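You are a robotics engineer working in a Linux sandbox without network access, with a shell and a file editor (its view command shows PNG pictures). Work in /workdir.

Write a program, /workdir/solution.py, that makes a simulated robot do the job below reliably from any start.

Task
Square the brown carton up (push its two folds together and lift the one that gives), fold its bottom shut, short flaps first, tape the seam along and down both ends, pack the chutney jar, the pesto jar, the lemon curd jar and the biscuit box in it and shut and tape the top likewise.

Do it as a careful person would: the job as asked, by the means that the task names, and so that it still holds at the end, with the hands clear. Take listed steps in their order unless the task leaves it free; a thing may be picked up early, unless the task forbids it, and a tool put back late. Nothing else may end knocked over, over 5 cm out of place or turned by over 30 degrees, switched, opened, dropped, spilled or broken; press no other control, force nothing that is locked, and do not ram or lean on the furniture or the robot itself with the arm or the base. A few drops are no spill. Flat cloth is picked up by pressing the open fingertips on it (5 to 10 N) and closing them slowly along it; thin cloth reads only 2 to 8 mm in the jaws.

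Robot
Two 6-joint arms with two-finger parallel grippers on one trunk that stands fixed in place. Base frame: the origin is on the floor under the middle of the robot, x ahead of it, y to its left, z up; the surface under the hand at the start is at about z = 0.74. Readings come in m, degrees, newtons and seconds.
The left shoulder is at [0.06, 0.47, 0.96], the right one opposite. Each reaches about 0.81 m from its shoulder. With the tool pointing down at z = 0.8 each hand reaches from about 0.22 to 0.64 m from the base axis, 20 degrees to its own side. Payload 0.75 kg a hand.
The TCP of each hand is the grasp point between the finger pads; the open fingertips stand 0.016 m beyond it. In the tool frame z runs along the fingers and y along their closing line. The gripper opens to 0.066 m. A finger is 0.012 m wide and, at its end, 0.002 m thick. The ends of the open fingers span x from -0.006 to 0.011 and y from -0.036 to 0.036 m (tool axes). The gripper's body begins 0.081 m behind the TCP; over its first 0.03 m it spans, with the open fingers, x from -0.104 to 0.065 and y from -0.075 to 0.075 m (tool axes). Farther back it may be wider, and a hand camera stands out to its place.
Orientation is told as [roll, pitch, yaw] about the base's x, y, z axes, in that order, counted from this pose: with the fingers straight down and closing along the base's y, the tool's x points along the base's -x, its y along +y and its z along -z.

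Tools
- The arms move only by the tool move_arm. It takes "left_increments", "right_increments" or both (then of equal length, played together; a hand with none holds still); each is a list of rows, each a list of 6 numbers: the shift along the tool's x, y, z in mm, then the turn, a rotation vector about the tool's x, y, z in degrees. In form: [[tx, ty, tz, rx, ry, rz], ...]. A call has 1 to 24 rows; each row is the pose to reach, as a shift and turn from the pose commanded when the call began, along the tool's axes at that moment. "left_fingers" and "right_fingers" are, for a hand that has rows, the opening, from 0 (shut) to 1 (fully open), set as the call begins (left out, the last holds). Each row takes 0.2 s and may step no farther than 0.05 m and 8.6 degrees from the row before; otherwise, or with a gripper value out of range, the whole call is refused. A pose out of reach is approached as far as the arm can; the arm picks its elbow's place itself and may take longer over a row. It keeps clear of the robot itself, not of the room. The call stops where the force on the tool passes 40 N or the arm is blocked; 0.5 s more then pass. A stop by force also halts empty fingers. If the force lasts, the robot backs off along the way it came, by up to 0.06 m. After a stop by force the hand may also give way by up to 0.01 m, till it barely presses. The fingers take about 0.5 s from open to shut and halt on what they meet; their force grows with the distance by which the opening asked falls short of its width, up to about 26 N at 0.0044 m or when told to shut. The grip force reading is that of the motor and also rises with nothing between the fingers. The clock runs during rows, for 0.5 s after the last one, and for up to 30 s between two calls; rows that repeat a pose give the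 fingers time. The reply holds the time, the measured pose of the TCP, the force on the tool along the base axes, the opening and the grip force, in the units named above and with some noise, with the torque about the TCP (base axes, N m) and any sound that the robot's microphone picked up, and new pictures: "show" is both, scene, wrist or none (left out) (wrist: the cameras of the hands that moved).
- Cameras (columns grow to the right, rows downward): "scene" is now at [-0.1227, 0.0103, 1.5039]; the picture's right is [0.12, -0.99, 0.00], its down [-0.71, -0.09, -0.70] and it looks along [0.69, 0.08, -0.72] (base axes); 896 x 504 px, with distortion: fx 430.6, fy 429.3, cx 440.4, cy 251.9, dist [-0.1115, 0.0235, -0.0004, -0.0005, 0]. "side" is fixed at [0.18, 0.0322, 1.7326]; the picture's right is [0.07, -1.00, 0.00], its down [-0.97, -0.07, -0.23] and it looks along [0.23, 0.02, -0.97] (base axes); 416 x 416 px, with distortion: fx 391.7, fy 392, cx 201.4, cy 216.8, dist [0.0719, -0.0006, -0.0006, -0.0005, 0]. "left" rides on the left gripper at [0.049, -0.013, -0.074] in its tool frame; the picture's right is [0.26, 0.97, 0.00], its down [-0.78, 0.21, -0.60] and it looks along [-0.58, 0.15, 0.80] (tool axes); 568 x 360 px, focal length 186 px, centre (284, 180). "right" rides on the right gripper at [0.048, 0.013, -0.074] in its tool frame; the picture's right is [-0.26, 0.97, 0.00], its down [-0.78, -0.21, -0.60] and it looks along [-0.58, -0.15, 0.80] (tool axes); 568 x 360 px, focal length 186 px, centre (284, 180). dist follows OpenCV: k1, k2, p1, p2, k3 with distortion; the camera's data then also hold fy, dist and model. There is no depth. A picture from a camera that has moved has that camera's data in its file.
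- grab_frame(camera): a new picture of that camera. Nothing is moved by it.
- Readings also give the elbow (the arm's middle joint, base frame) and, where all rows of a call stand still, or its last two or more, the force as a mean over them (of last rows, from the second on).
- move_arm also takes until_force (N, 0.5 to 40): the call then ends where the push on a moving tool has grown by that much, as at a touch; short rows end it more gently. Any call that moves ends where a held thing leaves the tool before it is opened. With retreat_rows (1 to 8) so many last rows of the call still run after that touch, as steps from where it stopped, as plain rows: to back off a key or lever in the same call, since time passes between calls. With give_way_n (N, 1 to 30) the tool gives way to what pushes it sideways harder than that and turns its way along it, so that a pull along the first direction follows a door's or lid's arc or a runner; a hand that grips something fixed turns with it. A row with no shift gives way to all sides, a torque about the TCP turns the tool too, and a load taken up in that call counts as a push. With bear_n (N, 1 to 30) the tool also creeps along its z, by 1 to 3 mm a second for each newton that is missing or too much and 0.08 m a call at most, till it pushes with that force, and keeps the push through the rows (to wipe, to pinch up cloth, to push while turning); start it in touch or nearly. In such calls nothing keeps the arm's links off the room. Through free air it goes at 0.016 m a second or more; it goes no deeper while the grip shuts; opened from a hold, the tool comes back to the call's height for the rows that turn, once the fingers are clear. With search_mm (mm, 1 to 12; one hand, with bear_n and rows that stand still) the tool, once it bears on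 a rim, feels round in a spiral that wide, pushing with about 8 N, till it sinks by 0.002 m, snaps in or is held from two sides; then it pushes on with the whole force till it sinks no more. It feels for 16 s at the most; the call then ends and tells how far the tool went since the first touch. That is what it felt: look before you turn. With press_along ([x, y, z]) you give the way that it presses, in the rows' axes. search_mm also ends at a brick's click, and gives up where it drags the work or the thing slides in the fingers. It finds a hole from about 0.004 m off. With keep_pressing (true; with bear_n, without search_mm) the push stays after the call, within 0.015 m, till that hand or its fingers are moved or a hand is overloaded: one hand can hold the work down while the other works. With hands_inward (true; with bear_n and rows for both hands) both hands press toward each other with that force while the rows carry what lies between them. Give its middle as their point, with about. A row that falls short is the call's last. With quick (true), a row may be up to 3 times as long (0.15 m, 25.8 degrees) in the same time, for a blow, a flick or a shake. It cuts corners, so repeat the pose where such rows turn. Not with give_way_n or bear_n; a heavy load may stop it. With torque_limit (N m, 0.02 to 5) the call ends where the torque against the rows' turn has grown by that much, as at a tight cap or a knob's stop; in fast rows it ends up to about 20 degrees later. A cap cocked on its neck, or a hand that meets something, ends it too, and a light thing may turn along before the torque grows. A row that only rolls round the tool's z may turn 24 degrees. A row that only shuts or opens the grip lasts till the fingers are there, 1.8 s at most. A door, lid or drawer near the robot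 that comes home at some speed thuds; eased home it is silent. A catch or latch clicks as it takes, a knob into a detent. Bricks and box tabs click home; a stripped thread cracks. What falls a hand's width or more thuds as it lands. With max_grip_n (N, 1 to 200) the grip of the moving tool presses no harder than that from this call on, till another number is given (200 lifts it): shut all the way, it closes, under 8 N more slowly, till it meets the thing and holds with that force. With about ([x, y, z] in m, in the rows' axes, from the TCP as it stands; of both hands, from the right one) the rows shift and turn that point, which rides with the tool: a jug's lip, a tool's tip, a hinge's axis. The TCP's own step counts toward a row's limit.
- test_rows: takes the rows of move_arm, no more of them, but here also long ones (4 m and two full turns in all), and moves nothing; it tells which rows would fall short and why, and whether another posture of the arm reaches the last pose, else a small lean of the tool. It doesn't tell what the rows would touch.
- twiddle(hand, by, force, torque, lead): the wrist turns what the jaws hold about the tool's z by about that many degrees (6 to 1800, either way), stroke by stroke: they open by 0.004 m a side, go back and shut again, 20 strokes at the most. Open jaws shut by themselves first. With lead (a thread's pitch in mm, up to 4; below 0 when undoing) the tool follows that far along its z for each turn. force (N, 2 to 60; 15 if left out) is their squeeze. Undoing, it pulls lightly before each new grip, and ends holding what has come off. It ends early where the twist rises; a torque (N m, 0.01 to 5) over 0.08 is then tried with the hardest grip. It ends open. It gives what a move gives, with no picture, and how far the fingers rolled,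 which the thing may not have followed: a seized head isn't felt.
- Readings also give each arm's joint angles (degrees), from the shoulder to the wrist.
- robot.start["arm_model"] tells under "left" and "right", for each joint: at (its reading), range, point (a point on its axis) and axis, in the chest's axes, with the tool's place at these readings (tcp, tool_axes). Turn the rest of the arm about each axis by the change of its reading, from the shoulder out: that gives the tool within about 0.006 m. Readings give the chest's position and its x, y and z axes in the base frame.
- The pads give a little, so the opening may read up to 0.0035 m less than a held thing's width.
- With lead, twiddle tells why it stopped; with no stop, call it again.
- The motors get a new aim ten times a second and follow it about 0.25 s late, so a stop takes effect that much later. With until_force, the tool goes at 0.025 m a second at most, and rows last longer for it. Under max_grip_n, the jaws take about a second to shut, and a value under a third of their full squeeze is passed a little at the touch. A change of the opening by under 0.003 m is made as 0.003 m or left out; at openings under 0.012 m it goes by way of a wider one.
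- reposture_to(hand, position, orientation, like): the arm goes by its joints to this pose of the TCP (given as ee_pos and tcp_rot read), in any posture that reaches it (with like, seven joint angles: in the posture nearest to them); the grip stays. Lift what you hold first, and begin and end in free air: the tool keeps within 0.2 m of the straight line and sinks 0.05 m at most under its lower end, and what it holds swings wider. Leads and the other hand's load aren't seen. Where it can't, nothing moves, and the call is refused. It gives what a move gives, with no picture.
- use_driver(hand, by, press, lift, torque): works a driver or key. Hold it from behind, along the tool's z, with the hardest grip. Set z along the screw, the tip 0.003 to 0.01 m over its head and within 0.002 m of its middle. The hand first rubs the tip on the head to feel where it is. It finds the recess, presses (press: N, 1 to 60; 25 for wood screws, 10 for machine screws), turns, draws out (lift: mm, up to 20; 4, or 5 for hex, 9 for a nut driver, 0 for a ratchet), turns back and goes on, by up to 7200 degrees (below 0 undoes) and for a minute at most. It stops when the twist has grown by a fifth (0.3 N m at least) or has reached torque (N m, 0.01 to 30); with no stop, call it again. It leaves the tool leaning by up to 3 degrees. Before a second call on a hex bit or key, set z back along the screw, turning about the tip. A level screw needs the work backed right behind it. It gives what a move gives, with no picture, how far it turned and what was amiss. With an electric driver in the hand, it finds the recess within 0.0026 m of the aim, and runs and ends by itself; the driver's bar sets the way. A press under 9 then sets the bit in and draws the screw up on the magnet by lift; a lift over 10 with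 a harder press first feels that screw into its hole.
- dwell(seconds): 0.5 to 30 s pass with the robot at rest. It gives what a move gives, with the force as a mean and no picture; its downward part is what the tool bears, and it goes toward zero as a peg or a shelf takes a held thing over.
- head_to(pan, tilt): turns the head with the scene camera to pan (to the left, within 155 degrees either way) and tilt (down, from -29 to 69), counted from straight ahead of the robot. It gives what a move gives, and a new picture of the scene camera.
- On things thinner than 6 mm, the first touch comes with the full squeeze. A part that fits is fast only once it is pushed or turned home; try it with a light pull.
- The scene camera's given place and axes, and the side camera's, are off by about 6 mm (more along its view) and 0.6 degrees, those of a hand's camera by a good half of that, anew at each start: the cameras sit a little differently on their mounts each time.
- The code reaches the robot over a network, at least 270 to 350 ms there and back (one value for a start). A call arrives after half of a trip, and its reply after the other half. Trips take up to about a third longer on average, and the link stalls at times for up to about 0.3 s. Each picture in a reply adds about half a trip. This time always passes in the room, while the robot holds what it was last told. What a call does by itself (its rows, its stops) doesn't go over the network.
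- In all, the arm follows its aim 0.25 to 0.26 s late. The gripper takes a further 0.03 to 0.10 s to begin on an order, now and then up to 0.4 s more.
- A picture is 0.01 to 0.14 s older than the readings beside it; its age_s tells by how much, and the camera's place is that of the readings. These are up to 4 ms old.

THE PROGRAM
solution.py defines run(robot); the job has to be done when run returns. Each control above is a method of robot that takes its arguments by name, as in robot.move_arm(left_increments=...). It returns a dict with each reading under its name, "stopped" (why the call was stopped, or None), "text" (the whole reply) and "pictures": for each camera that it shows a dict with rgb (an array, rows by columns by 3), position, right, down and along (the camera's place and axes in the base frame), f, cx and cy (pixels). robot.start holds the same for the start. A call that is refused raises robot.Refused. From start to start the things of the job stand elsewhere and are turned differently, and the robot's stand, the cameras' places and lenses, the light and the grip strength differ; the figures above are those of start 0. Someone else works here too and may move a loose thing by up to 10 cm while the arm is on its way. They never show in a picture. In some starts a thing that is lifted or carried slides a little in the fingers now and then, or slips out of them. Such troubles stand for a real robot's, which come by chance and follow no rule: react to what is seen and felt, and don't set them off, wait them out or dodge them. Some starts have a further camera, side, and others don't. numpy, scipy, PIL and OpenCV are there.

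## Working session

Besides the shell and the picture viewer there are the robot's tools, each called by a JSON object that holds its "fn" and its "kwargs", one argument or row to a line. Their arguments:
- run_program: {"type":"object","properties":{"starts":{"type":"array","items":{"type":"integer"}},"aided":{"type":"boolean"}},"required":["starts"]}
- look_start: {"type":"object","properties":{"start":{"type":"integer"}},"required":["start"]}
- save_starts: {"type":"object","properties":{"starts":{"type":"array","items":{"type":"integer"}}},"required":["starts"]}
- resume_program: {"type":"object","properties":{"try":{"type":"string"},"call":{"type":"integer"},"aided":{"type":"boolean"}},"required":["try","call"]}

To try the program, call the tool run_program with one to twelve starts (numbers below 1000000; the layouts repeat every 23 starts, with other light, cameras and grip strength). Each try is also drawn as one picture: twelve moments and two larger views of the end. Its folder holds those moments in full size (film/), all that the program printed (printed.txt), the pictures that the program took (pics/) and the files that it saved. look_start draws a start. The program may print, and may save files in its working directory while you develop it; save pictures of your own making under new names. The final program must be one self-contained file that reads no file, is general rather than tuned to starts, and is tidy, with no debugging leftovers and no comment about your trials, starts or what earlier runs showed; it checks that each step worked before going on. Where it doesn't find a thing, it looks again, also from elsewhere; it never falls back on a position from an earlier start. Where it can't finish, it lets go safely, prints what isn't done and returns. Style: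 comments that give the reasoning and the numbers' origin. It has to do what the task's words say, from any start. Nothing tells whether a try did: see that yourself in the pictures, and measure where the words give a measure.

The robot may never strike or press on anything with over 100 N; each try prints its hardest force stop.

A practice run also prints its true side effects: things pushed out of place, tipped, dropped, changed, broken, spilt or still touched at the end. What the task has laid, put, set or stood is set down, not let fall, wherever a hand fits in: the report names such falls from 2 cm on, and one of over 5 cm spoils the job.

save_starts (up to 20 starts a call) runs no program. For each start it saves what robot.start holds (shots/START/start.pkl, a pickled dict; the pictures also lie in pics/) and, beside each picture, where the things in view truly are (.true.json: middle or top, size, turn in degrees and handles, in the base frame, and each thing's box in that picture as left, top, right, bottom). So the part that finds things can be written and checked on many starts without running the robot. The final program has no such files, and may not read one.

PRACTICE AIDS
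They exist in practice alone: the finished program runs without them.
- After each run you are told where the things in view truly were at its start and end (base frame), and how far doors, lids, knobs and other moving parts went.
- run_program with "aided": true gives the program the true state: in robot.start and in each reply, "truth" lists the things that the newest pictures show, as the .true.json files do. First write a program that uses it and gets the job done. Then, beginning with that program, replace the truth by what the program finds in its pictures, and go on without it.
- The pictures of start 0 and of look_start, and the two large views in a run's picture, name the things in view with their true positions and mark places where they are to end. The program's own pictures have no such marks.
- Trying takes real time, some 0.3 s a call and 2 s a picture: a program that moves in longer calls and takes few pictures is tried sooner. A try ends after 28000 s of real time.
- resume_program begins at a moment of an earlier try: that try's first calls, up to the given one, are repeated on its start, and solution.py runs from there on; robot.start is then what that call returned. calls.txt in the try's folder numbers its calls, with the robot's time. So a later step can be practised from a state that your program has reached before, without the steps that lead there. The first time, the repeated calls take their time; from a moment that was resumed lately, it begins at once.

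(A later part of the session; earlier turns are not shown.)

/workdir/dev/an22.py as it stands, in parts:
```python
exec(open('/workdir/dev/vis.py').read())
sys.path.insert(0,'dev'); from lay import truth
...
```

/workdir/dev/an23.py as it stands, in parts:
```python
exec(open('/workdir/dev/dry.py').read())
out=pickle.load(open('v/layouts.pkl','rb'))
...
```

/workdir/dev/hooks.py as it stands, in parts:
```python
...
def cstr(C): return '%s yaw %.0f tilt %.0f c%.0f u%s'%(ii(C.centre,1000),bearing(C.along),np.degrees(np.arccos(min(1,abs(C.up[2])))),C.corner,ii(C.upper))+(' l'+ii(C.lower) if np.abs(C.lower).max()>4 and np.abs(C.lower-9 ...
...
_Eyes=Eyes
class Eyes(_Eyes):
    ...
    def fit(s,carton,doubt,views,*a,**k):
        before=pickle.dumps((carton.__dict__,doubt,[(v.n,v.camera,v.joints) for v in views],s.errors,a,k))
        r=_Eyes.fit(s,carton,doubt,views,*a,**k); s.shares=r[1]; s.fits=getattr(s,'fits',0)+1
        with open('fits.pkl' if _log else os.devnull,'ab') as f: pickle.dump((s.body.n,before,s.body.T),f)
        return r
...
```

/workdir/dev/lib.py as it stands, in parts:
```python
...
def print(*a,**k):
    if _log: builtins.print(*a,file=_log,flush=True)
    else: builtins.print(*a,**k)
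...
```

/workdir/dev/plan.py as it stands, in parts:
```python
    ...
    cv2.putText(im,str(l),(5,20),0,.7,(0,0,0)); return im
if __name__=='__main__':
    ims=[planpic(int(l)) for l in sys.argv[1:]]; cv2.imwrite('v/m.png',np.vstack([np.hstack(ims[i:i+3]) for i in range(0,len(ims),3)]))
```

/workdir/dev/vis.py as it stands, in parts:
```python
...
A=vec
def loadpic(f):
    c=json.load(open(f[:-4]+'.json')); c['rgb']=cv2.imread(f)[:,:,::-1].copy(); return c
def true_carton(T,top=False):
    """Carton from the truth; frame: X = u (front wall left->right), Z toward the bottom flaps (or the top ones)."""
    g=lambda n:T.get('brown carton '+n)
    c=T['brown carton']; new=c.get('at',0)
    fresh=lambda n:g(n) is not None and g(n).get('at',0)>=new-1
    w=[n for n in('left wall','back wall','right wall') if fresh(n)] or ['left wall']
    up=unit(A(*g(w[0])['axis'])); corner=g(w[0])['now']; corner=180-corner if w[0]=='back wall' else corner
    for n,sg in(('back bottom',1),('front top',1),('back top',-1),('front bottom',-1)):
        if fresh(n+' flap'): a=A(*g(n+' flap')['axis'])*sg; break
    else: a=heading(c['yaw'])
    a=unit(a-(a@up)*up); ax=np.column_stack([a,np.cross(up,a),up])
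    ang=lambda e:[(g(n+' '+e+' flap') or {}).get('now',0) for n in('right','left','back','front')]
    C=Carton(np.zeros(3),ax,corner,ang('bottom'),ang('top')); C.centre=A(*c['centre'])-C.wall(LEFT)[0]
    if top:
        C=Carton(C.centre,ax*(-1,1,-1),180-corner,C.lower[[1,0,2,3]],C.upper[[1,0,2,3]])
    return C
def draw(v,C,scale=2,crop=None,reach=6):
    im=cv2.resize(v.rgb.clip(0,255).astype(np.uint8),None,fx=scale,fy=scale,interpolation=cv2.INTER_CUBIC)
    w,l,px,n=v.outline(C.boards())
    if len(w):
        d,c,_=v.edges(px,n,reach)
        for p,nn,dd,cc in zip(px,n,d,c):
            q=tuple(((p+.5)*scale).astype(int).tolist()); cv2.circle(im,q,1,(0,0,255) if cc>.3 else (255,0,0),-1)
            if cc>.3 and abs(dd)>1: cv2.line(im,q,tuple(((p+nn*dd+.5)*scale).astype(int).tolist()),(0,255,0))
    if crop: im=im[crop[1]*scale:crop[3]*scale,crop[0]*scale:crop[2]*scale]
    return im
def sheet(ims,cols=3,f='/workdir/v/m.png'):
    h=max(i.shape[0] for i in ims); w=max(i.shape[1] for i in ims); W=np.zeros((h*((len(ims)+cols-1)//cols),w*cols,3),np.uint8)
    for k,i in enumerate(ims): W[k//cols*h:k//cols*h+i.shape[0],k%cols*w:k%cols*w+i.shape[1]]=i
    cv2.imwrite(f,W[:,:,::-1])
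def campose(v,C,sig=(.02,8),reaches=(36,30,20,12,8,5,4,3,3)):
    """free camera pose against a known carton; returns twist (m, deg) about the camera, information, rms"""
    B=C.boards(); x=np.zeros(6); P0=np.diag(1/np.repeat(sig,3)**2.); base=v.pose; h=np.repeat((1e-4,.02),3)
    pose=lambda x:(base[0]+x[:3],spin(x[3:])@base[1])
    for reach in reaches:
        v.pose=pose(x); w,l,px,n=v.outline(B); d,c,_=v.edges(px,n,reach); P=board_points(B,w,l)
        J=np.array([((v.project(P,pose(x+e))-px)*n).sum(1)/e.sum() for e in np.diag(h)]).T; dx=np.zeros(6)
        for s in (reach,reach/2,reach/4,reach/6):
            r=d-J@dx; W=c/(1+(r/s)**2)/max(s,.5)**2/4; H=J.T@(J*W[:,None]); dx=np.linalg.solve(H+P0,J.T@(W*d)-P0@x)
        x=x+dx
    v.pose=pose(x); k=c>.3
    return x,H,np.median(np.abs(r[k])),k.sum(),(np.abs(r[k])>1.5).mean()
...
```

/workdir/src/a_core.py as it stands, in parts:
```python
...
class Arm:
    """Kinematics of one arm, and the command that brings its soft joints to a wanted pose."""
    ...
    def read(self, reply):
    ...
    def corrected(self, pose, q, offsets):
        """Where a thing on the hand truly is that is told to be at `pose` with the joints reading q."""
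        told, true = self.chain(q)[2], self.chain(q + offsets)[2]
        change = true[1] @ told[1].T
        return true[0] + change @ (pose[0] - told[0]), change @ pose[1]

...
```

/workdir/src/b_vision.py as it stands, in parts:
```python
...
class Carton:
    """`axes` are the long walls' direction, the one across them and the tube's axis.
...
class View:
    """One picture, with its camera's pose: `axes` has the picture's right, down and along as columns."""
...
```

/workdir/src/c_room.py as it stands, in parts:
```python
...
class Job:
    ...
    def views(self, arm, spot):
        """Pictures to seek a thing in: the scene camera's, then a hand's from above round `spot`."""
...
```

```bash
cd /workdir && ./L 099 | sed 's/tilt 0 //; s/ u(0 0 0 0)//g; s/ u(-0 -0 -0 -0)//g' | cut -c1-150
```

```text
---- 099_start0
== get_ready call 0 t 0
#9 drag_flat:1057 sh(98) T (381 -65 746) yaw -72 tilt 90 c2 | d(-2 0 5) r(0 -1 1) c0
#13 drag_flat:1069 sh(96) T (381 -65 746) yaw -72 tilt 90 c2 | d(-3 0 6) r(1 -1 1) c0
#25 drag_flat:1057 sh(100) T (422 -94 746) yaw -66 tilt 90 c2 | d(-4 1 5) r(0 -0 0) c0
#29 drag_flat:1069 sh(98) T (422 -94 746) yaw -66 tilt 90 c2 | d(-4 1 6) r(1 -0 0) c0
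#42 drag_flat:1057 sh(100) T (426 -110 746) yaw -69 tilt 90 c2 | d(-3 2 5) r(0 -0 1) c0
#43 calibrate:916 sh(100) T (426 -110 746) yaw -69 tilt 90 c2 | d(-3 2 6) r(1 -0 1) c0
== open_tube call 85 t 164
#86 drag_flat:1057 sh(99) T (426 -110 746) yaw -69 tilt 90 c2 | d(2 2 -1) r(0 -0 1) c0
#90 drag_flat:1069 sh(98) T (426 -110 746) yaw -69 tilt 90 c2 | d(2 2 -0) r(0 -0 1) c0
#102 drag_flat:1057 sh(100) T (424 -110 746) yaw -70 tilt 90 c2 | d(1 3 -1) r(0 -0 0) c0
#106 pop_open:1093 sh(98) T (424 -110 746) yaw -70 tilt 90 c2 | d(1 3 -0) r(0 -0 1) c0
#138 open_tube:1128 sh(99) T (427 -115 778) yaw -78 tilt 90 c27 | d(4 2 -1) r(0 -0 1) c0 u(-0 1 1 -1)
== square_up call 138 t 245
#140 lift_tube:1163 sh(99) T (427 -115 778) yaw -78 tilt 90 c27 | d(4 2 -1) r(0 -0 1) c1 u(-0 2 1 -1)
#149 lift_tube:1178 sh(99) T (302 -124 880) yaw -113 tilt 3 c30 u(0 0 -2 0) | d(7 1 -2) r(-0 1 1) c0 u(-0 2 2 -0)
#166 set_down:1217 sh(90) T (358 -74 880) yaw 159 tilt 4 c82 u(0 -1 -3 -5) | d(4 1 5) r(-0 -1 1) c-0 u(0 -2 3 1)
#172 set_down:1222 sh(95) T (351 -70 866) yaw 159 c81 u(-0 -1 -1 -5) | d(6 2 -1) r(-0 0 1) c-0 u(-1 -2 -0 1)
== end call 172 t 309
#173 dev:1343 end T (351 -70 866) yaw 159 c81 u(-0 -1 -1 -5)
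---- 099_start11
== get_ready call 0 t 0
#9 drag_flat:1057 sh(100) T (397 -316 746) yaw -80 tilt 90 c2 | d(-11 6 4) r(0 -0 0) c0
#13 drag_flat:1069 sh(100) T (397 -316 746) yaw -80 tilt 90 c2 | d(-12 6 5) r(0 -0 0) c0
#24 drag_flat:1057 sh(100) T (413 -262 746) yaw -72 tilt 90 c2 | d(-11 6 3) r(0 -0 0) c0
#28 drag_flat:1069 sh(100) T (413 -262 746) yaw -72 tilt 90 c2 | d(-11 6 4) r(0 -0 0) c0
#39 drag_flat:1057 sh(100) T (415 -261 746) yaw -72 tilt 90 c2 | d(-11 5 3) r(0 -0 -0) c0
#43 drag_flat:1069 sh(99) T (415 -261 746) yaw -72 tilt 90 c2 | d(-12 5 4) r(0 -0 -0) c0
#54 drag_flat:1057 sh(100) T (417 -261 746) yaw -72 tilt 90 c2 | d(-11 5 3) r(0 -0 -0) c0
#58 drag_flat:1069 sh(100) T (417 -261 746) yaw -72 tilt 90 c2 | d(-12 6 4) r(0 -0 -0) c0
#69 drag_flat:1057 sh(100) T (417 -263 746) yaw -72 tilt 90 c2 | d(-11 5 3) r(0 -0 -0) c0
#73 drag_flat:1069 sh(100) T (417 -263 746) yaw -72 tilt 90 c2 | d(-12 5 4) r(0 -0 -0) c0
#84 drag_flat:1057 sh(100) T (417 -265 746) yaw -72 tilt 90 c2 | d(-10 6 3) r(0 -0 0) c0
#88 drag_flat:1069 sh(100) T (417 -265 746) yaw -72 tilt 90 c2 | d(-11 6 4) r(0 -0 0) c0
#99 drag_flat:1057 sh(100) T (418 -269 746) yaw -74 tilt 90 c2 | d(-10 5 3) r(0 -0 0) c0
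#103 drag_flat:1069 sh(100) T (418 -269 746) yaw -74 tilt 90 c2 | d(-11 5 4) r(0 -0 0) c0
#114 drag_flat:1057 sh(100) T (419 -269 746) yaw -74 tilt 90 c2 | d(-11 6 3) r(0 -0 0) c0
#118 drag_flat:1069 sh(100) T (419 -269 746) yaw -74 tilt 90 c2 | d(-11 6 4) r(0 -0 0) c0
#129 drag_flat:1057 sh(100) T (420 -268 746) yaw -74 tilt 90 c2 | d(-11 5 3) r(0 -0 0) c0
#133 drag_flat:1069 sh(100) T (420 -268 746) yaw -74 tilt 90 c2 | d(-11 6 4) r(0 -0 0) c0
#144 drag_flat:1057 sh(100) T (421 -268 746) yaw -74 tilt 90 c2 | d(-12 5 3) r(0 -0 -0) c0
#148 drag_flat:1069 sh(100) T (421 -268 746) yaw -74 tilt 90 c2 | d(-12 5 4) r(0 -0 -0) c0
FAILED 158 Failed('the flat carton does not follow the hands') get_ready:1240 drag_flat:1078
#159 dev:1345 failed T (421 -270 746) yaw -74 tilt 90 c2
---- 099_start16
== get_ready call 0 t 0
#9 drag_flat:1057 sh(99) E (480 -187 744) yaw -126 tilt 90 c2
#13 drag_flat:1069 sh(99) E (480 -187 744) yaw -126 tilt 90 c2
#26 drag_flat:1057 sh(48 0 92) x2 T (452 -181 746) yaw -124 tilt 90 c2
FAILED 26 Failed('the carton does not look as it should') get_ready:1240 drag_flat:1057 locate:1311 locate:881
#27 dev:1345 failed T (452 -181 746) yaw -124 tilt 90 c2
---- 099_start21
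== get_ready call 0 t 0
#9 drag_flat:1057 sh(99) T (445 -146 746) yaw -57 tilt 90 c2 | d(-15 -4 -2) r(0 0 -1) c0
#13 drag_flat:1069 sh(98) T (445 -146 746) yaw -57 tilt 90 c2 | d(-15 -4 -2) r(0 0 -1) c0
#26 drag_flat:1057 sh(95) T (421 -150 746) yaw -91 tilt 90 c2 | d(-13 -3 -3) r(0 -0 -1) c0
#30 drag_flat:1069 sh(97) T (421 -150 746) yaw -91 tilt 90 c2 | d(-13 -3 -4) r(0 -0 -1) c0
#41 drag_flat:1057 sh(97) T (433 -138 746) yaw -94 tilt 90 c2 | d(-14 -3 -3) r(0 -0 -1) c0
#42 calibrate:916 sh(96) T (433 -138 746) yaw -94 tilt 90 c2 | d(-14 -3 -3) r(0 -0 -1) c0
== open_tube call 84 t 164
#85 drag_flat:1057 sh(100) T (433 -138 746) yaw -94 tilt 90 c2 | d(-2 -3 -0) r(-0 -0 -0) c0
#89 pop_open:1093 sh(99) T (433 -138 746) yaw -94 tilt 90 c2 | d(-2 -3 -0) r(-0 -0 -0) c0
#123 open_tube:1128 sh(91) T (450 -128 775) yaw -97 tilt 90 c25 | d(-1 -3 -0) r(-0 0 -0) c1 u(1 1 1 -0)
== square_up call 123 t 224
#125 lift_tube:1163 sh(100) T (450 -128 775) yaw -97 tilt 90 c25 | d(-1 -3 -1) r(-0 -0 -0) c0 u(1 2 1 -0)
#134 lift_tube:1178 sh(91) T (312 -118 883) yaw -112 tilt 3 c25 u(0 0 -2 0) | d(3 -3 -1) r(-0 1 0) c1 u(1 2 2 -0)
#151 set_down:1217 sh(87) T (364 -64 884) yaw 160 tilt 3 c83 u(-1 0 -2 -0) l(1 -0 -0 -8) | d(-1 -4 0) r(0 -0 1) c0 u(1 1 3 -1)
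#159 set_down:1222 sh(86) T (355 -66 866) yaw 160 c83 u(-1 0 0 -0) l(1 -0 -0 -8) | d(2 -2 -1) r(-0 0 0) c-1 u(-1 4 1 1)
== end call 159 t 288
#160 dev:1343 end T (355 -66 866) yaw 160 c83 u(-1 0 0 -0) l(1 -0 -0 -8)
---- 099_start22
== get_ready call 0 t 0
#9 drag_flat:1057 sh(93) E (449 -208 746) yaw -116 tilt 90 c2
#13 drag_flat:1069 sh(92) E (449 -208 746) yaw -116 tilt 90 c2
#24 drag_flat:1057 sh(95) E (416 -204 746) yaw -115 tilt 90 c2
#28 drag_flat:1069 sh(95) E (416 -204 746) yaw -115 tilt 90 c2
#39 drag_flat:1057 sh(94) E (399 -205 746) yaw -115 tilt 90 c2
#43 drag_flat:1069 sh(93) E (399 -205 746) yaw -115 tilt 90 c2
#54 drag_flat:1057 sh(97) E (408 -200 746) yaw -115 tilt 90 c2
#58 drag_flat:1069 sh(97) E (408 -200 746) yaw -115 tilt 90 c2
#69 drag_flat:1057 sh(99) E (413 -195 746) yaw -115 tilt 90 c2
#73 drag_flat:1069 sh(98) E (414 -195 746) yaw -116 tilt 90 c2
#84 drag_flat:1057 sh(96) E (394 -195 746) yaw -115 tilt 90 c2
#88 drag_flat:1069 sh(94) E (394 -195 746) yaw -115 tilt 90 c2
#99 drag_flat:1057 sh(99) E (404 -192 746) yaw -115 tilt 90 c2
#103 drag_flat:1069 sh(99) E (404 -192 746) yaw -115 tilt 90 c2
#114 drag_flat:1057 sh(98) E (405 -191 746) yaw -115 tilt 90 c2
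#118 drag_flat:1069 sh(98) E (406 -192 746) yaw -116 tilt 90 c2
#129 drag_flat:1057 sh(98) E (406 -192 746) yaw -115 tilt 90 c2
#133 drag_flat:1069 sh(98) E (406 -193 746) yaw -115 tilt 90 c2
#144 drag_flat:1057 sh(99) E (410 -189 746) yaw -116 tilt 90 c2
#148 drag_flat:1069 sh(99) E (410 -190 746) yaw -116 tilt 90 c2
FAILED 158 Failed('the flat carton does not follow the hands') get_ready:1240 drag_flat:1078
---- 099_start5
== get_ready call 0 t 0
#9 drag_flat:1057 sh(96) T (350 -119 746) yaw -102 tilt 90 c2 | d(7 0 8) r(-0 -0 0) c0
#13 drag_flat:1069 sh(94) T (350 -119 746) yaw -102 tilt 90 c2 | d(7 0 8) r(-0 -0 1) c0
#25 drag_flat:1057 sh(99) T (414 -147 746) yaw -64 tilt 90 c2 | d(5 1 8) r(0 -0 0) c0
#29 drag_flat:1069 sh(96) T (414 -147 746) yaw -64 tilt 90 c2 | d(4 1 9) r(0 -0 0) c0
#41 drag_flat:1057 sh(99) T (423 -138 746) yaw -55 tilt 90 c2 | d(5 0 8) r(0 -0 -0) c0
#42 calibrate:916 sh(99) T (423 -138 746) yaw -55 tilt 90 c2 | d(4 0 10) r(0 -0 -0) c0
== open_tube call 84 t 162
#85 drag_flat:1057 sh(99) T (423 -138 746) yaw -55 tilt 90 c2 | d(5 -2 0) r(-0 -0 -0) c0
#89 drag_flat:1069 sh(98) T (423 -138 746) yaw -55 tilt 90 c2 | d(5 -2 0) r(-0 -0 -0) c0
#101 drag_flat:1057 sh(100) T (425 -122 746) yaw -54 tilt 90 c2 | d(5 -1 0) r(0 0 0) c0
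#105 pop_open:1093 sh(100) T (425 -122 746) yaw -54 tilt 90 c2 | d(5 -2 1) r(0 0 0) c0
STOPPED 128 stopped in row 3 (left hand): the force on the tool passed its limit at 40 N (the readings are from after the  pop_open:1111
FAILED 128 Stopped('stopped in row 3 (left hand): the force on the tool passed its limit at 40 N (the readings are from after the stop); the commanded
#129 dev:1345 failed T (400 -112 798) yaw -56 tilt 90 c40 u(-0 0 0 0)
08:24
```

```bash
cd /workdir && sed -n 5,28p runs/099_start11/trace.txt | cut -c1-150; echo; tail -12 runs/099_start5/trace.txt | cut -c1-170; echo; grep -A14 "^135 " runs/099_start21/trace.txt | cut -c1-170; python3 - <<'EOF'
import cv2,numpy as np
a=[cv2.imread('/workdir/runs/'+f) for f in('099_start16/pics/024_scene.png','099_start11/pics/039_scene.png','099_start21/pics/151_scene.png','099_start21/pics/134_scene.png')]
cv2.imwrite('/workdir/v/m.png',np.vstack([np.hstack([i[60:,100:800] for i in a[:2]]),np.hstack([i[60:,100:800] for i in a[2:]])]))
EOF
```

```text
14 drag_flat:1070 r(385 -311 765) lag(0 2 1) F(2 0 4) g66.0 q5 25
15 drag_flat:1071 r(384 -311 762) lag(1 2 1) F(1 -0 3) g66.0 q5 24
16 drag_flat:1071 r(384 -311 759) lag(1 2 1) F(-1 0 4) g66.0 q5 24
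17 drag_flat:1071 r(384 -311 756) lag(1 2 1) F(0 0 4) g66.0 q5 23
18 drag_flat:1071 r(385 -311 755) lag(0 2 -1) F(-2 -0 10) g66.0 q5 23
19 drag_flat:1071 r(385 -311 754) lag(0 2 -3) F(-6 -3 20) g65.8 q5 23
20 drag_flat:1073 r(401 -260 755) lag(-7 3 -4) F(-6 -6 12) g66.0 q5 26
21 drag_flat:1074 r(402 -261 765) lag(-2 1 0) F(-1 -0 -5) g66.0 q5 29
22 drag_flat:1076 r(402 -260 863) lag(-1 1 2) F(-1 0 -5) g66.0 q5 46
23 drag_flat:1077 r(299 -270 1065) lag(-1 1 1) F(0 -1 -5) g66.0 q5 93
25 drag_flat:1066 r(403 -259 851) lag(-1 2 -1) F(1 1 3) g66.0 q5 44
26 drag_flat:1068 r(403 -259 774) lag(-1 2 1) F(1 1 3) g66.0 q5 31
27 drag_flat:1068 r(401 -257 773) lag(1 -0 2) F(3 2 -0) g66.0 q5 31
29 drag_flat:1070 r(401 -256 766) lag(0 -0 0) F(2 2 2) g66.0 q5 29
30 drag_flat:1071 r(401 -256 762) lag(1 -0 1) F(-0 -1 2) g66.0 q5 29
31 drag_flat:1071 r(401 -256 760) lag(1 -1 0) F(2 1 2) g66.0 q5 28
32 drag_flat:1071 r(401 -256 758) lag(1 -1 -1) F(1 1 3) g66.0 q5 28
33 drag_flat:1071 r(400 -256 754) lag(1 -0 -0) F(-2 -1 7) g66.0 q5 28
34 drag_flat:1071 r(401 -256 754) lag(1 -0 -3) F(-3 -2 14) g66.0 q5 27
35 drag_flat:1073 r(404 -256 755) lag(-2 -5 -4) F(-8 -4 4) g65.8 q5 27
36 drag_flat:1074 r(404 -252 765) lag(-0 -4 -0) F(-1 -1 -5) g66.0 q5 29
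37 drag_flat:1076 r(403 -252 867) lag(1 -4 -2) F(-1 1 -4) g66.0 q5 47
38 drag_flat:1077 r(299 -270 1063) lag(-0 0 3) F(1 0 -4) g66.0 q5 92
40 drag_flat:1066 r(404 -257 851) lag(0 0 -1) F(1 1 3) g66.0 q5 44

117 pop_open:1099 r(525 -257 747) lag(-2 5 0) F(13 1 -2) g0.0 q5 83
118 pop_open:1099 r(523 -258 747) lag(-5 12 -0) F(15 -1 -3) g0.0 q5 82
119 pop_open:1099 r(523 -258 747) lag(-9 17 -0) F(15 -3 -3) g0.0 q5 81
120 pop_open:1106 r(524 -257 747) lag(-1 -1 -0) F(-6 -5 6) g0.0 q5 84
121 pop_open:1106 r(519 -258 752) lag(3 1 6) F(16 -6 -6) g0.0 q5 84
122 pop_open:1106 r(518 -256 763) lag(4 0 5) F(18 -10 -4) g0.0 q5 85
123 pop_open:1106 r(516 -254 775) lag(4 -0 3) F(20 -12 -3) g0.0 q5 86
124 pop_open:1106 r(514 -250 790) lag(3 0 5) F(16 -4 -4) g0.0 q5 86
125 pop_open:1106 r(509 -244 817) lag(1 4 5) F(14 -2 -3) g0.0 q5 82
126 pop_open:1106 r(498 -224 844) lag(1 0 3) F(13 -1 0) g0.0 q5 79
127 pop_open:1111 l(317 25 744) lag(3 -3 3) F(-9 17 10) g0.0 q5 35 r(500 -225 848) lag(2 -5 3) F(4 -2 -3) g0.0 q5 80
128 pop_open:1111 l(319 18 744) lag(20 -19 2) F(1 -3 -1) g0.0 q5 33 r(496 -239 852) lag(-21 -33 6) F(-7 -4 1) g0.0 q5 78

135 bend_square:1188 l(322 14 1024) lag(-0 -0 0) F(-7 14 -5) g42.6 q5 103
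136 bend_square:1189 l(322 -5 1009) lag(0 -1 -0) F(-8 13 -5) g42.6 q5 100
137 bend_square:1189 l(323 -8 1009) lag(-1 1 -0) F(-7 14 -5) g42.6 q5 100
138 bend_square:1190 l(326 -9 992) lag(-4 1 -28) F(-1 2 24) g42.8 q5 97
139 bend_square:1191 l(326 -9 987) lag(-3 2 -23) F(3 -6 26) g2.3 q5 97
140 bend_square:1205 l(324 1 987) lag(3 2 -18) F(3 -7 14) g2.5 q5 88 r(329 -194 968) lag(-1 5 1) F(-6 -7 -5) g2.3 q5 78
141 bend_square:1205 l(329 23 986) lag(1 2 -19) F(-0 -2 13) g3.6 q5 60 r(348 -156 967) lag(-3 6 2) F(-6 -8 -4) g2.5 q5 78
142 bend_square:1205 l(329 31 978) lag(-6 -1 -17) F(2 1 10) g5.7 q5 35 r(359 -134 967) lag(-5 6 1) F(-5 -8 -4) g2.5 q5 79
143 bend_square:1205 l(315 9 967) lag(-14 -5 -11) F(0 8 14) g7.3 q5 27 r(386 -115 968) lag(-9 16 1) F(-8 -16 0) g3.6 q5 83
144 bend_square:1205 l(316 15 970) lag(7 5 -5) F(-8 6 3) g2.7 q5 50 r(364 -132 971) lag(-8 7 -2) F(9 5 3) g2.9 q5 78
145 bend_square:1205 l(324 13 981) lag(9 7 -13) F(-9 14 4) g4.0 q5 108 r(342 -139 963) lag(-13 13 6) F(10 2 -4) g2.3 q5 75
146 bend_square:1207 l(330 19 972) lag(2 1 -4) F(-10 18 -2) g46.0 q5 109
147 bend_square:1208 l(333 51 1019) lag(-1 -1 -0) F(9 -14 5) g46.0 q5 111
148 bend_square:1209 l(298 269 1065) lag(0 0 0) F(7 -5 4) g46.0 q5 93
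149 set_down:1216 r(310 -135 966) lag(0 2 3) F(1 3 -2) g2.3 q5 80[ WARN:0@0.008] global loadsave.cpp:275 findDecoder imread_('/workdir/runs/099_start16/pics/024_scene.png'): can't open/read file: check file path/integrity
[ WARN:0@0.008] global loadsave.cpp:275 findDecoder imread_('/workdir/runs/099_start11/pics/039_scene.png'): can't open/read file: check file path/integrity
[ WARN:0@0.008] global loadsave.cpp:275 findDecoder imread_('/workdir/runs/099_start21/pics/151_scene.png'): can't open/read file: check file path/integrity
[ WARN:0@0.008] global loadsave.cpp:275 findDecoder imread_('/workdir/runs/099_start21/pics/134_scene.png'): can't open/read file: check file path/integrity
Traceback (most recent call last):
  File "<stdin>", line 3, in <module>
TypeError: 'NoneType' object is not subscriptable
```

View /workdir/v/m.png

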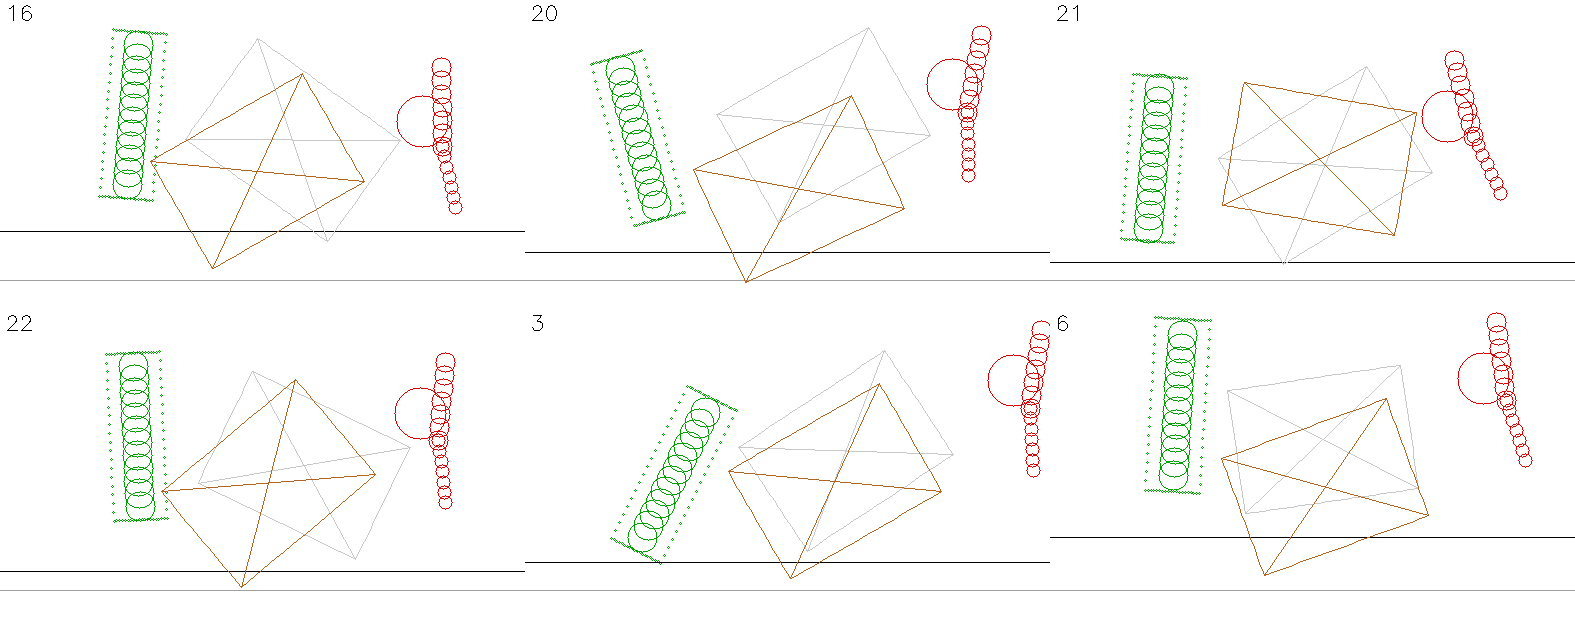

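```bash
cd /workdir && ls runs/099_start16/pics | tr '\n' ' '; echo; ls runs/099_start21/pics | grep png | tr '\n' ' '; grep -c grab runs/099_start21/calls.txt; grep -A14 -B4 "bend_square" runs/099_start0/trace.txt | head -20 | cut -c1-170;  grep -B12 -A3 "pop_open:1111" runs/099_start0/trace.txt | grep 1111 | cut -c1-170
```

```text
000_left.json 000_left.png 000_right.json 000_right.png 000_scene.json 000_scene.png 000_side.json 000_side.png 003_scene.json 003_scene.png 005_scene.json 005_scene.png 006_scene.json 006_scene.png 007_scene.json 007_scene.png 008_scene.json 008_scene.png 009_scene.json 009_scene.png 014_scene.json 014_scene.png 027_scene.json 027_scene.png 028_left.json 028_left.png 029_right.json 029_right.png 030_scene.json 030_scene.png 
000_left.png 000_right.png 000_scene.png 000_side.png 003_scene.png 005_scene.png 006_scene.png 007_scene.png 008_scene.png 009_scene.png 014_scene.png 030_scene.png 035_scene.png 049_scene.png 050_scene.png 051_scene.png 053_left.png 056_left.png 059_left.png 061_left.png 065_left.png 068_left.png 071_left.png 077_right.png 081_right.png 083_right.png 086_right.png 088_right.png 091_right.png 094_right.png 097_scene.png 101_scene.png 102_scene.png 103_scene.png 104_scene.png 108_scene.png 146_scene.png 148_scene.png 158_scene.png 177_scene.png 185_scene.png 186_scene.png 37
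145 lift_tube:1167 r(368 -219 806) lag(-1 2 1) F(1 2 0) g3.2 q5 61
146 lift_tube:1176 r(341 -215 971) lag(-32 2 -2) F(7 5 0) g2.5 q5 78
147 lift_tube:1176 r(310 -215 968) lag(0 1 1) F(6 5 0) g2.5 q5 76
148 lift_tube:1176 r(309 -214 968) lag(1 1 1) F(2 1 -4) g2.5 q5 76
150 bend_square:1188 l(310 11 1021) lag(2 0 -1) F(-8 13 -6) g42.8 q5 105
151 bend_square:1189 l(311 -8 1005) lag(1 -1 -0) F(1 -2 4) g42.8 q5 101
152 bend_square:1189 l(310 -10 1004) lag(2 1 1) F(8 -16 5) g42.8 q5 99
153 bend_square:1190 l(309 -9 961) lag(3 -0 -1) F(0 -2 4) g42.8 q5 94
154 bend_square:1191 l(309 -9 959) lag(3 -1 1) F(1 -2 6) g2.5 q5 94
155 bend_square:1205 l(330 7 967) lag(-4 -4 2) F(8 -13 2) g2.5 q5 87 r(327 -188 970) lag(0 -0 -1) F(-6 -6 -2) g2.5 q5 77
156 bend_square:1205 l(334 31 962) lag(-4 -6 5) F(8 -9 -1) g2.9 q5 59 r(344 -148 969) lag(1 -1 -0) F(-8 -7 -2) g2.5 q5 78
157 bend_square:1205 l(327 35 955) lag(-4 -5 6) F(6 -7 -2) g3.4 q5 35 r(353 -128 970) lag(1 1 -1) F(-6 -7 -1) g2.5 q5 78
158 bend_square:1205 l(318 18 948) lag(-16 -14 7) F(2 7 2) g3.6 q5 27 r(382 -109 967) lag(-5 10 2) F(-9 -14 -1) g3.4 q5 83
159 bend_square:1205 l(325 23 963) lag(-2 -3 1) F(-4 7 -2) g2.7 q5 50 r(359 -127 968) lag(-3 2 1) F(6 6 1) g2.5 q5 78
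160 bend_square:1205 l(338 23 974) lag(-6 -3 -6) F(-7 17 -1) g2.7 q5 108 r(337 -133 966) lag(-8 7 3) F(8 2 -2) g2.7 q5 76
161 bend_square:1207 l(337 24 974) lag(-5 -3 -5) F(-6 13 0) g46.6 q5 109
162 bend_square:1208 l(333 50 1018) lag(-1 0 0) F(9 -14 4) g46.6 q5 110
163 bend_square:1209 l(298 270 1066) lag(1 -0 0) F(5 -5 3) g46.6 q5 93
164 set_down:1216 r(310 -136 967) lag(1 2 2) F(1 1 -3) g2.5 q5 80
165 set_down:1216 r(311 -132 971) lag(-0 -1 -2) F(0 0 -4) g2.5 q5 80
128 pop_open:1111 l(372 78 743) lag(0 -7 3) F(-6 10 3) g0.0 q5 34 r(470 -219 848) lag(3 -7 1) F(2 -2 -4) g0.0 q5 65
129 pop_open:1111 l(388 50 744) lag(-5 -6 2) F(-7 11 6) g0.0 q5 32 r(471 -244 855) lag(3 -4 2) F(9 -0 -2) g0.0 q5 66
130 pop_open:1111 l(396 31 746) lag(-6 -7 0) F(-0 5 8) g0.0 q5 30 r(465 -241 872) lag(3 -3 2) F(7 -1 -1) g0.0 q5 66
131 pop_open:1111 l(400 21 746) lag(-6 -5 -0) F(-1 4 7) g0.0 q5 31 r(454 -208 889) lag(5 -8 1) F(-0 -3 -2) g0.0 q5 68
132 pop_open:1111 l(403 29 747) lag(-4 -1 -1) F(-0 0 -5) g0.0 q5 31 r(476 -237 876) lag(1 -4 -1) F(3 -4 8) g0.0 q5 67
133 pop_open:1111 l(408 41 749) lag(-3 -0 -3) F(-3 4 -0) g0.0 q5 35 r(492 -252 855) lag(0 -4 -2) F(-6 -6 4) g0.0 q5 67
134 pop_open:1111 l(410 54 749) lag(-4 -2 -3) F(-6 8 3) g0.0 q5 40 r(500 -265 821) lag(1 -5 -1) F(-7 -4 3) g0.0 q5 68
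```

```bash
cd /workdir && sed -n 8,16p runs/099_start16/calls.txt; wc -l runs/099_start16/calls.txt; cat > dev/fit.py <<'EOF'
"""fit.py RUN index[,index] : replay logged fits"""
exec(open('/workdir/dev/dry.py').read())
import json
_v=open('/workdir/dev/vis.py').read(); exec(_v[_v.index('def loadpic'):_v.index('def true_carton')]); exec(_v[_v.index('def draw'):_v.index('def campose')])
def fits(run):
    d=glob.glob('/workdir/runs/'+run+'*')[0]; f=open(d+'/fits.pkl','rb'); o=[]
    while 1:
        try: o.append(pickle.load(f))
        except EOFError: return d,o
def load(run,k=None,n=None):
    d,F=fits(run); n,b,T=F[k] if n is None else [f for f in F if f[0]==n][0]; c,doubt,vs,errors,a,kw=pickle.loads(b)
    grabs=[int(l.split()[0]) for l in open(d+'/calls.txt') if 'grab' in l or 'head_to' in l]; pics=[p for p in sorted(glob.glob(d+'/pics/*.png')) if not os.path.basename(p).startswith('000')]
    E=_Eyes(None); E.errors=errors; views=[]
    for m,cam,q in vs:
        arm=Arm(cam) if cam!='scene' else None
        if arm: arm.told_joints=q
        off=int(open(d+'/calls.txt').readline().split()[0])
        v=View(loadpic(pics[grabs.index(m)]),cam,arm); v.pose=v.corrected(errors[cam]); views.append(v)
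    return E,Carton(*[c[x] for x in('centre','axes','corner','upper','lower')]),doubt,views,a,kw,T
if __name__=='__main__':
    ims=[]
    for spec in sys.argv[1:]:
        run,k=spec.split(':'); E,C,doubt,views,a,kw,T=load(run,n=int(k[1:])) if k[0]=='#' else load(run,int(k))
        R,sh=E.fit(C,doubt,views,*a,**kw); print(spec,'guess',cstr(C),'\n  fit',cstr(R),sh,'\n  true',cstr(true_carton(T,None)) if 'brown carton' in T else '')
        ims+=[draw(v,R,2,(250,120,700,440)) if v.camera=='scene' else cv2.resize(draw(v,R,2),None,fx=.79,fy=.79) for v in views[:int(os.environ.get('V',1))]]
    sheet(ims,2)
EOF
python3 dev/fit.py 099_start16:-2 099_start16:-1
```

```text
8 9.0 s grab_frame
9 11.6 s grab_frame
10 15.4 s move_arm
11 16.9 s move_arm
12 17.9 s move_arm
13 18.3 s grab_frame
14 19.7 s move_arm
15 20.8 s move_arm
16 21.9 s move_arm
27 runs/099_start16/calls.txt
099_start16:-2 guess (421 -179 746) yaw -72 tilt 90 c2 u(0 0 0 0) 
  fit (411 -179 746) yaw -72 tilt 90 c2 u(0 0 0 0) [0.113] 
  true 
099_start16:-1 guess (447 -184 746) yaw -122 tilt 90 c2 u(0 0 0 0) 
  fit (455 -190 747) yaw -129 tilt 90 c2 u(0 0 0 0) [0.485 0.    0.923] 
  true (452 -181 746) yaw -124 tilt 90 c2 u(0 0 0 0)
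```

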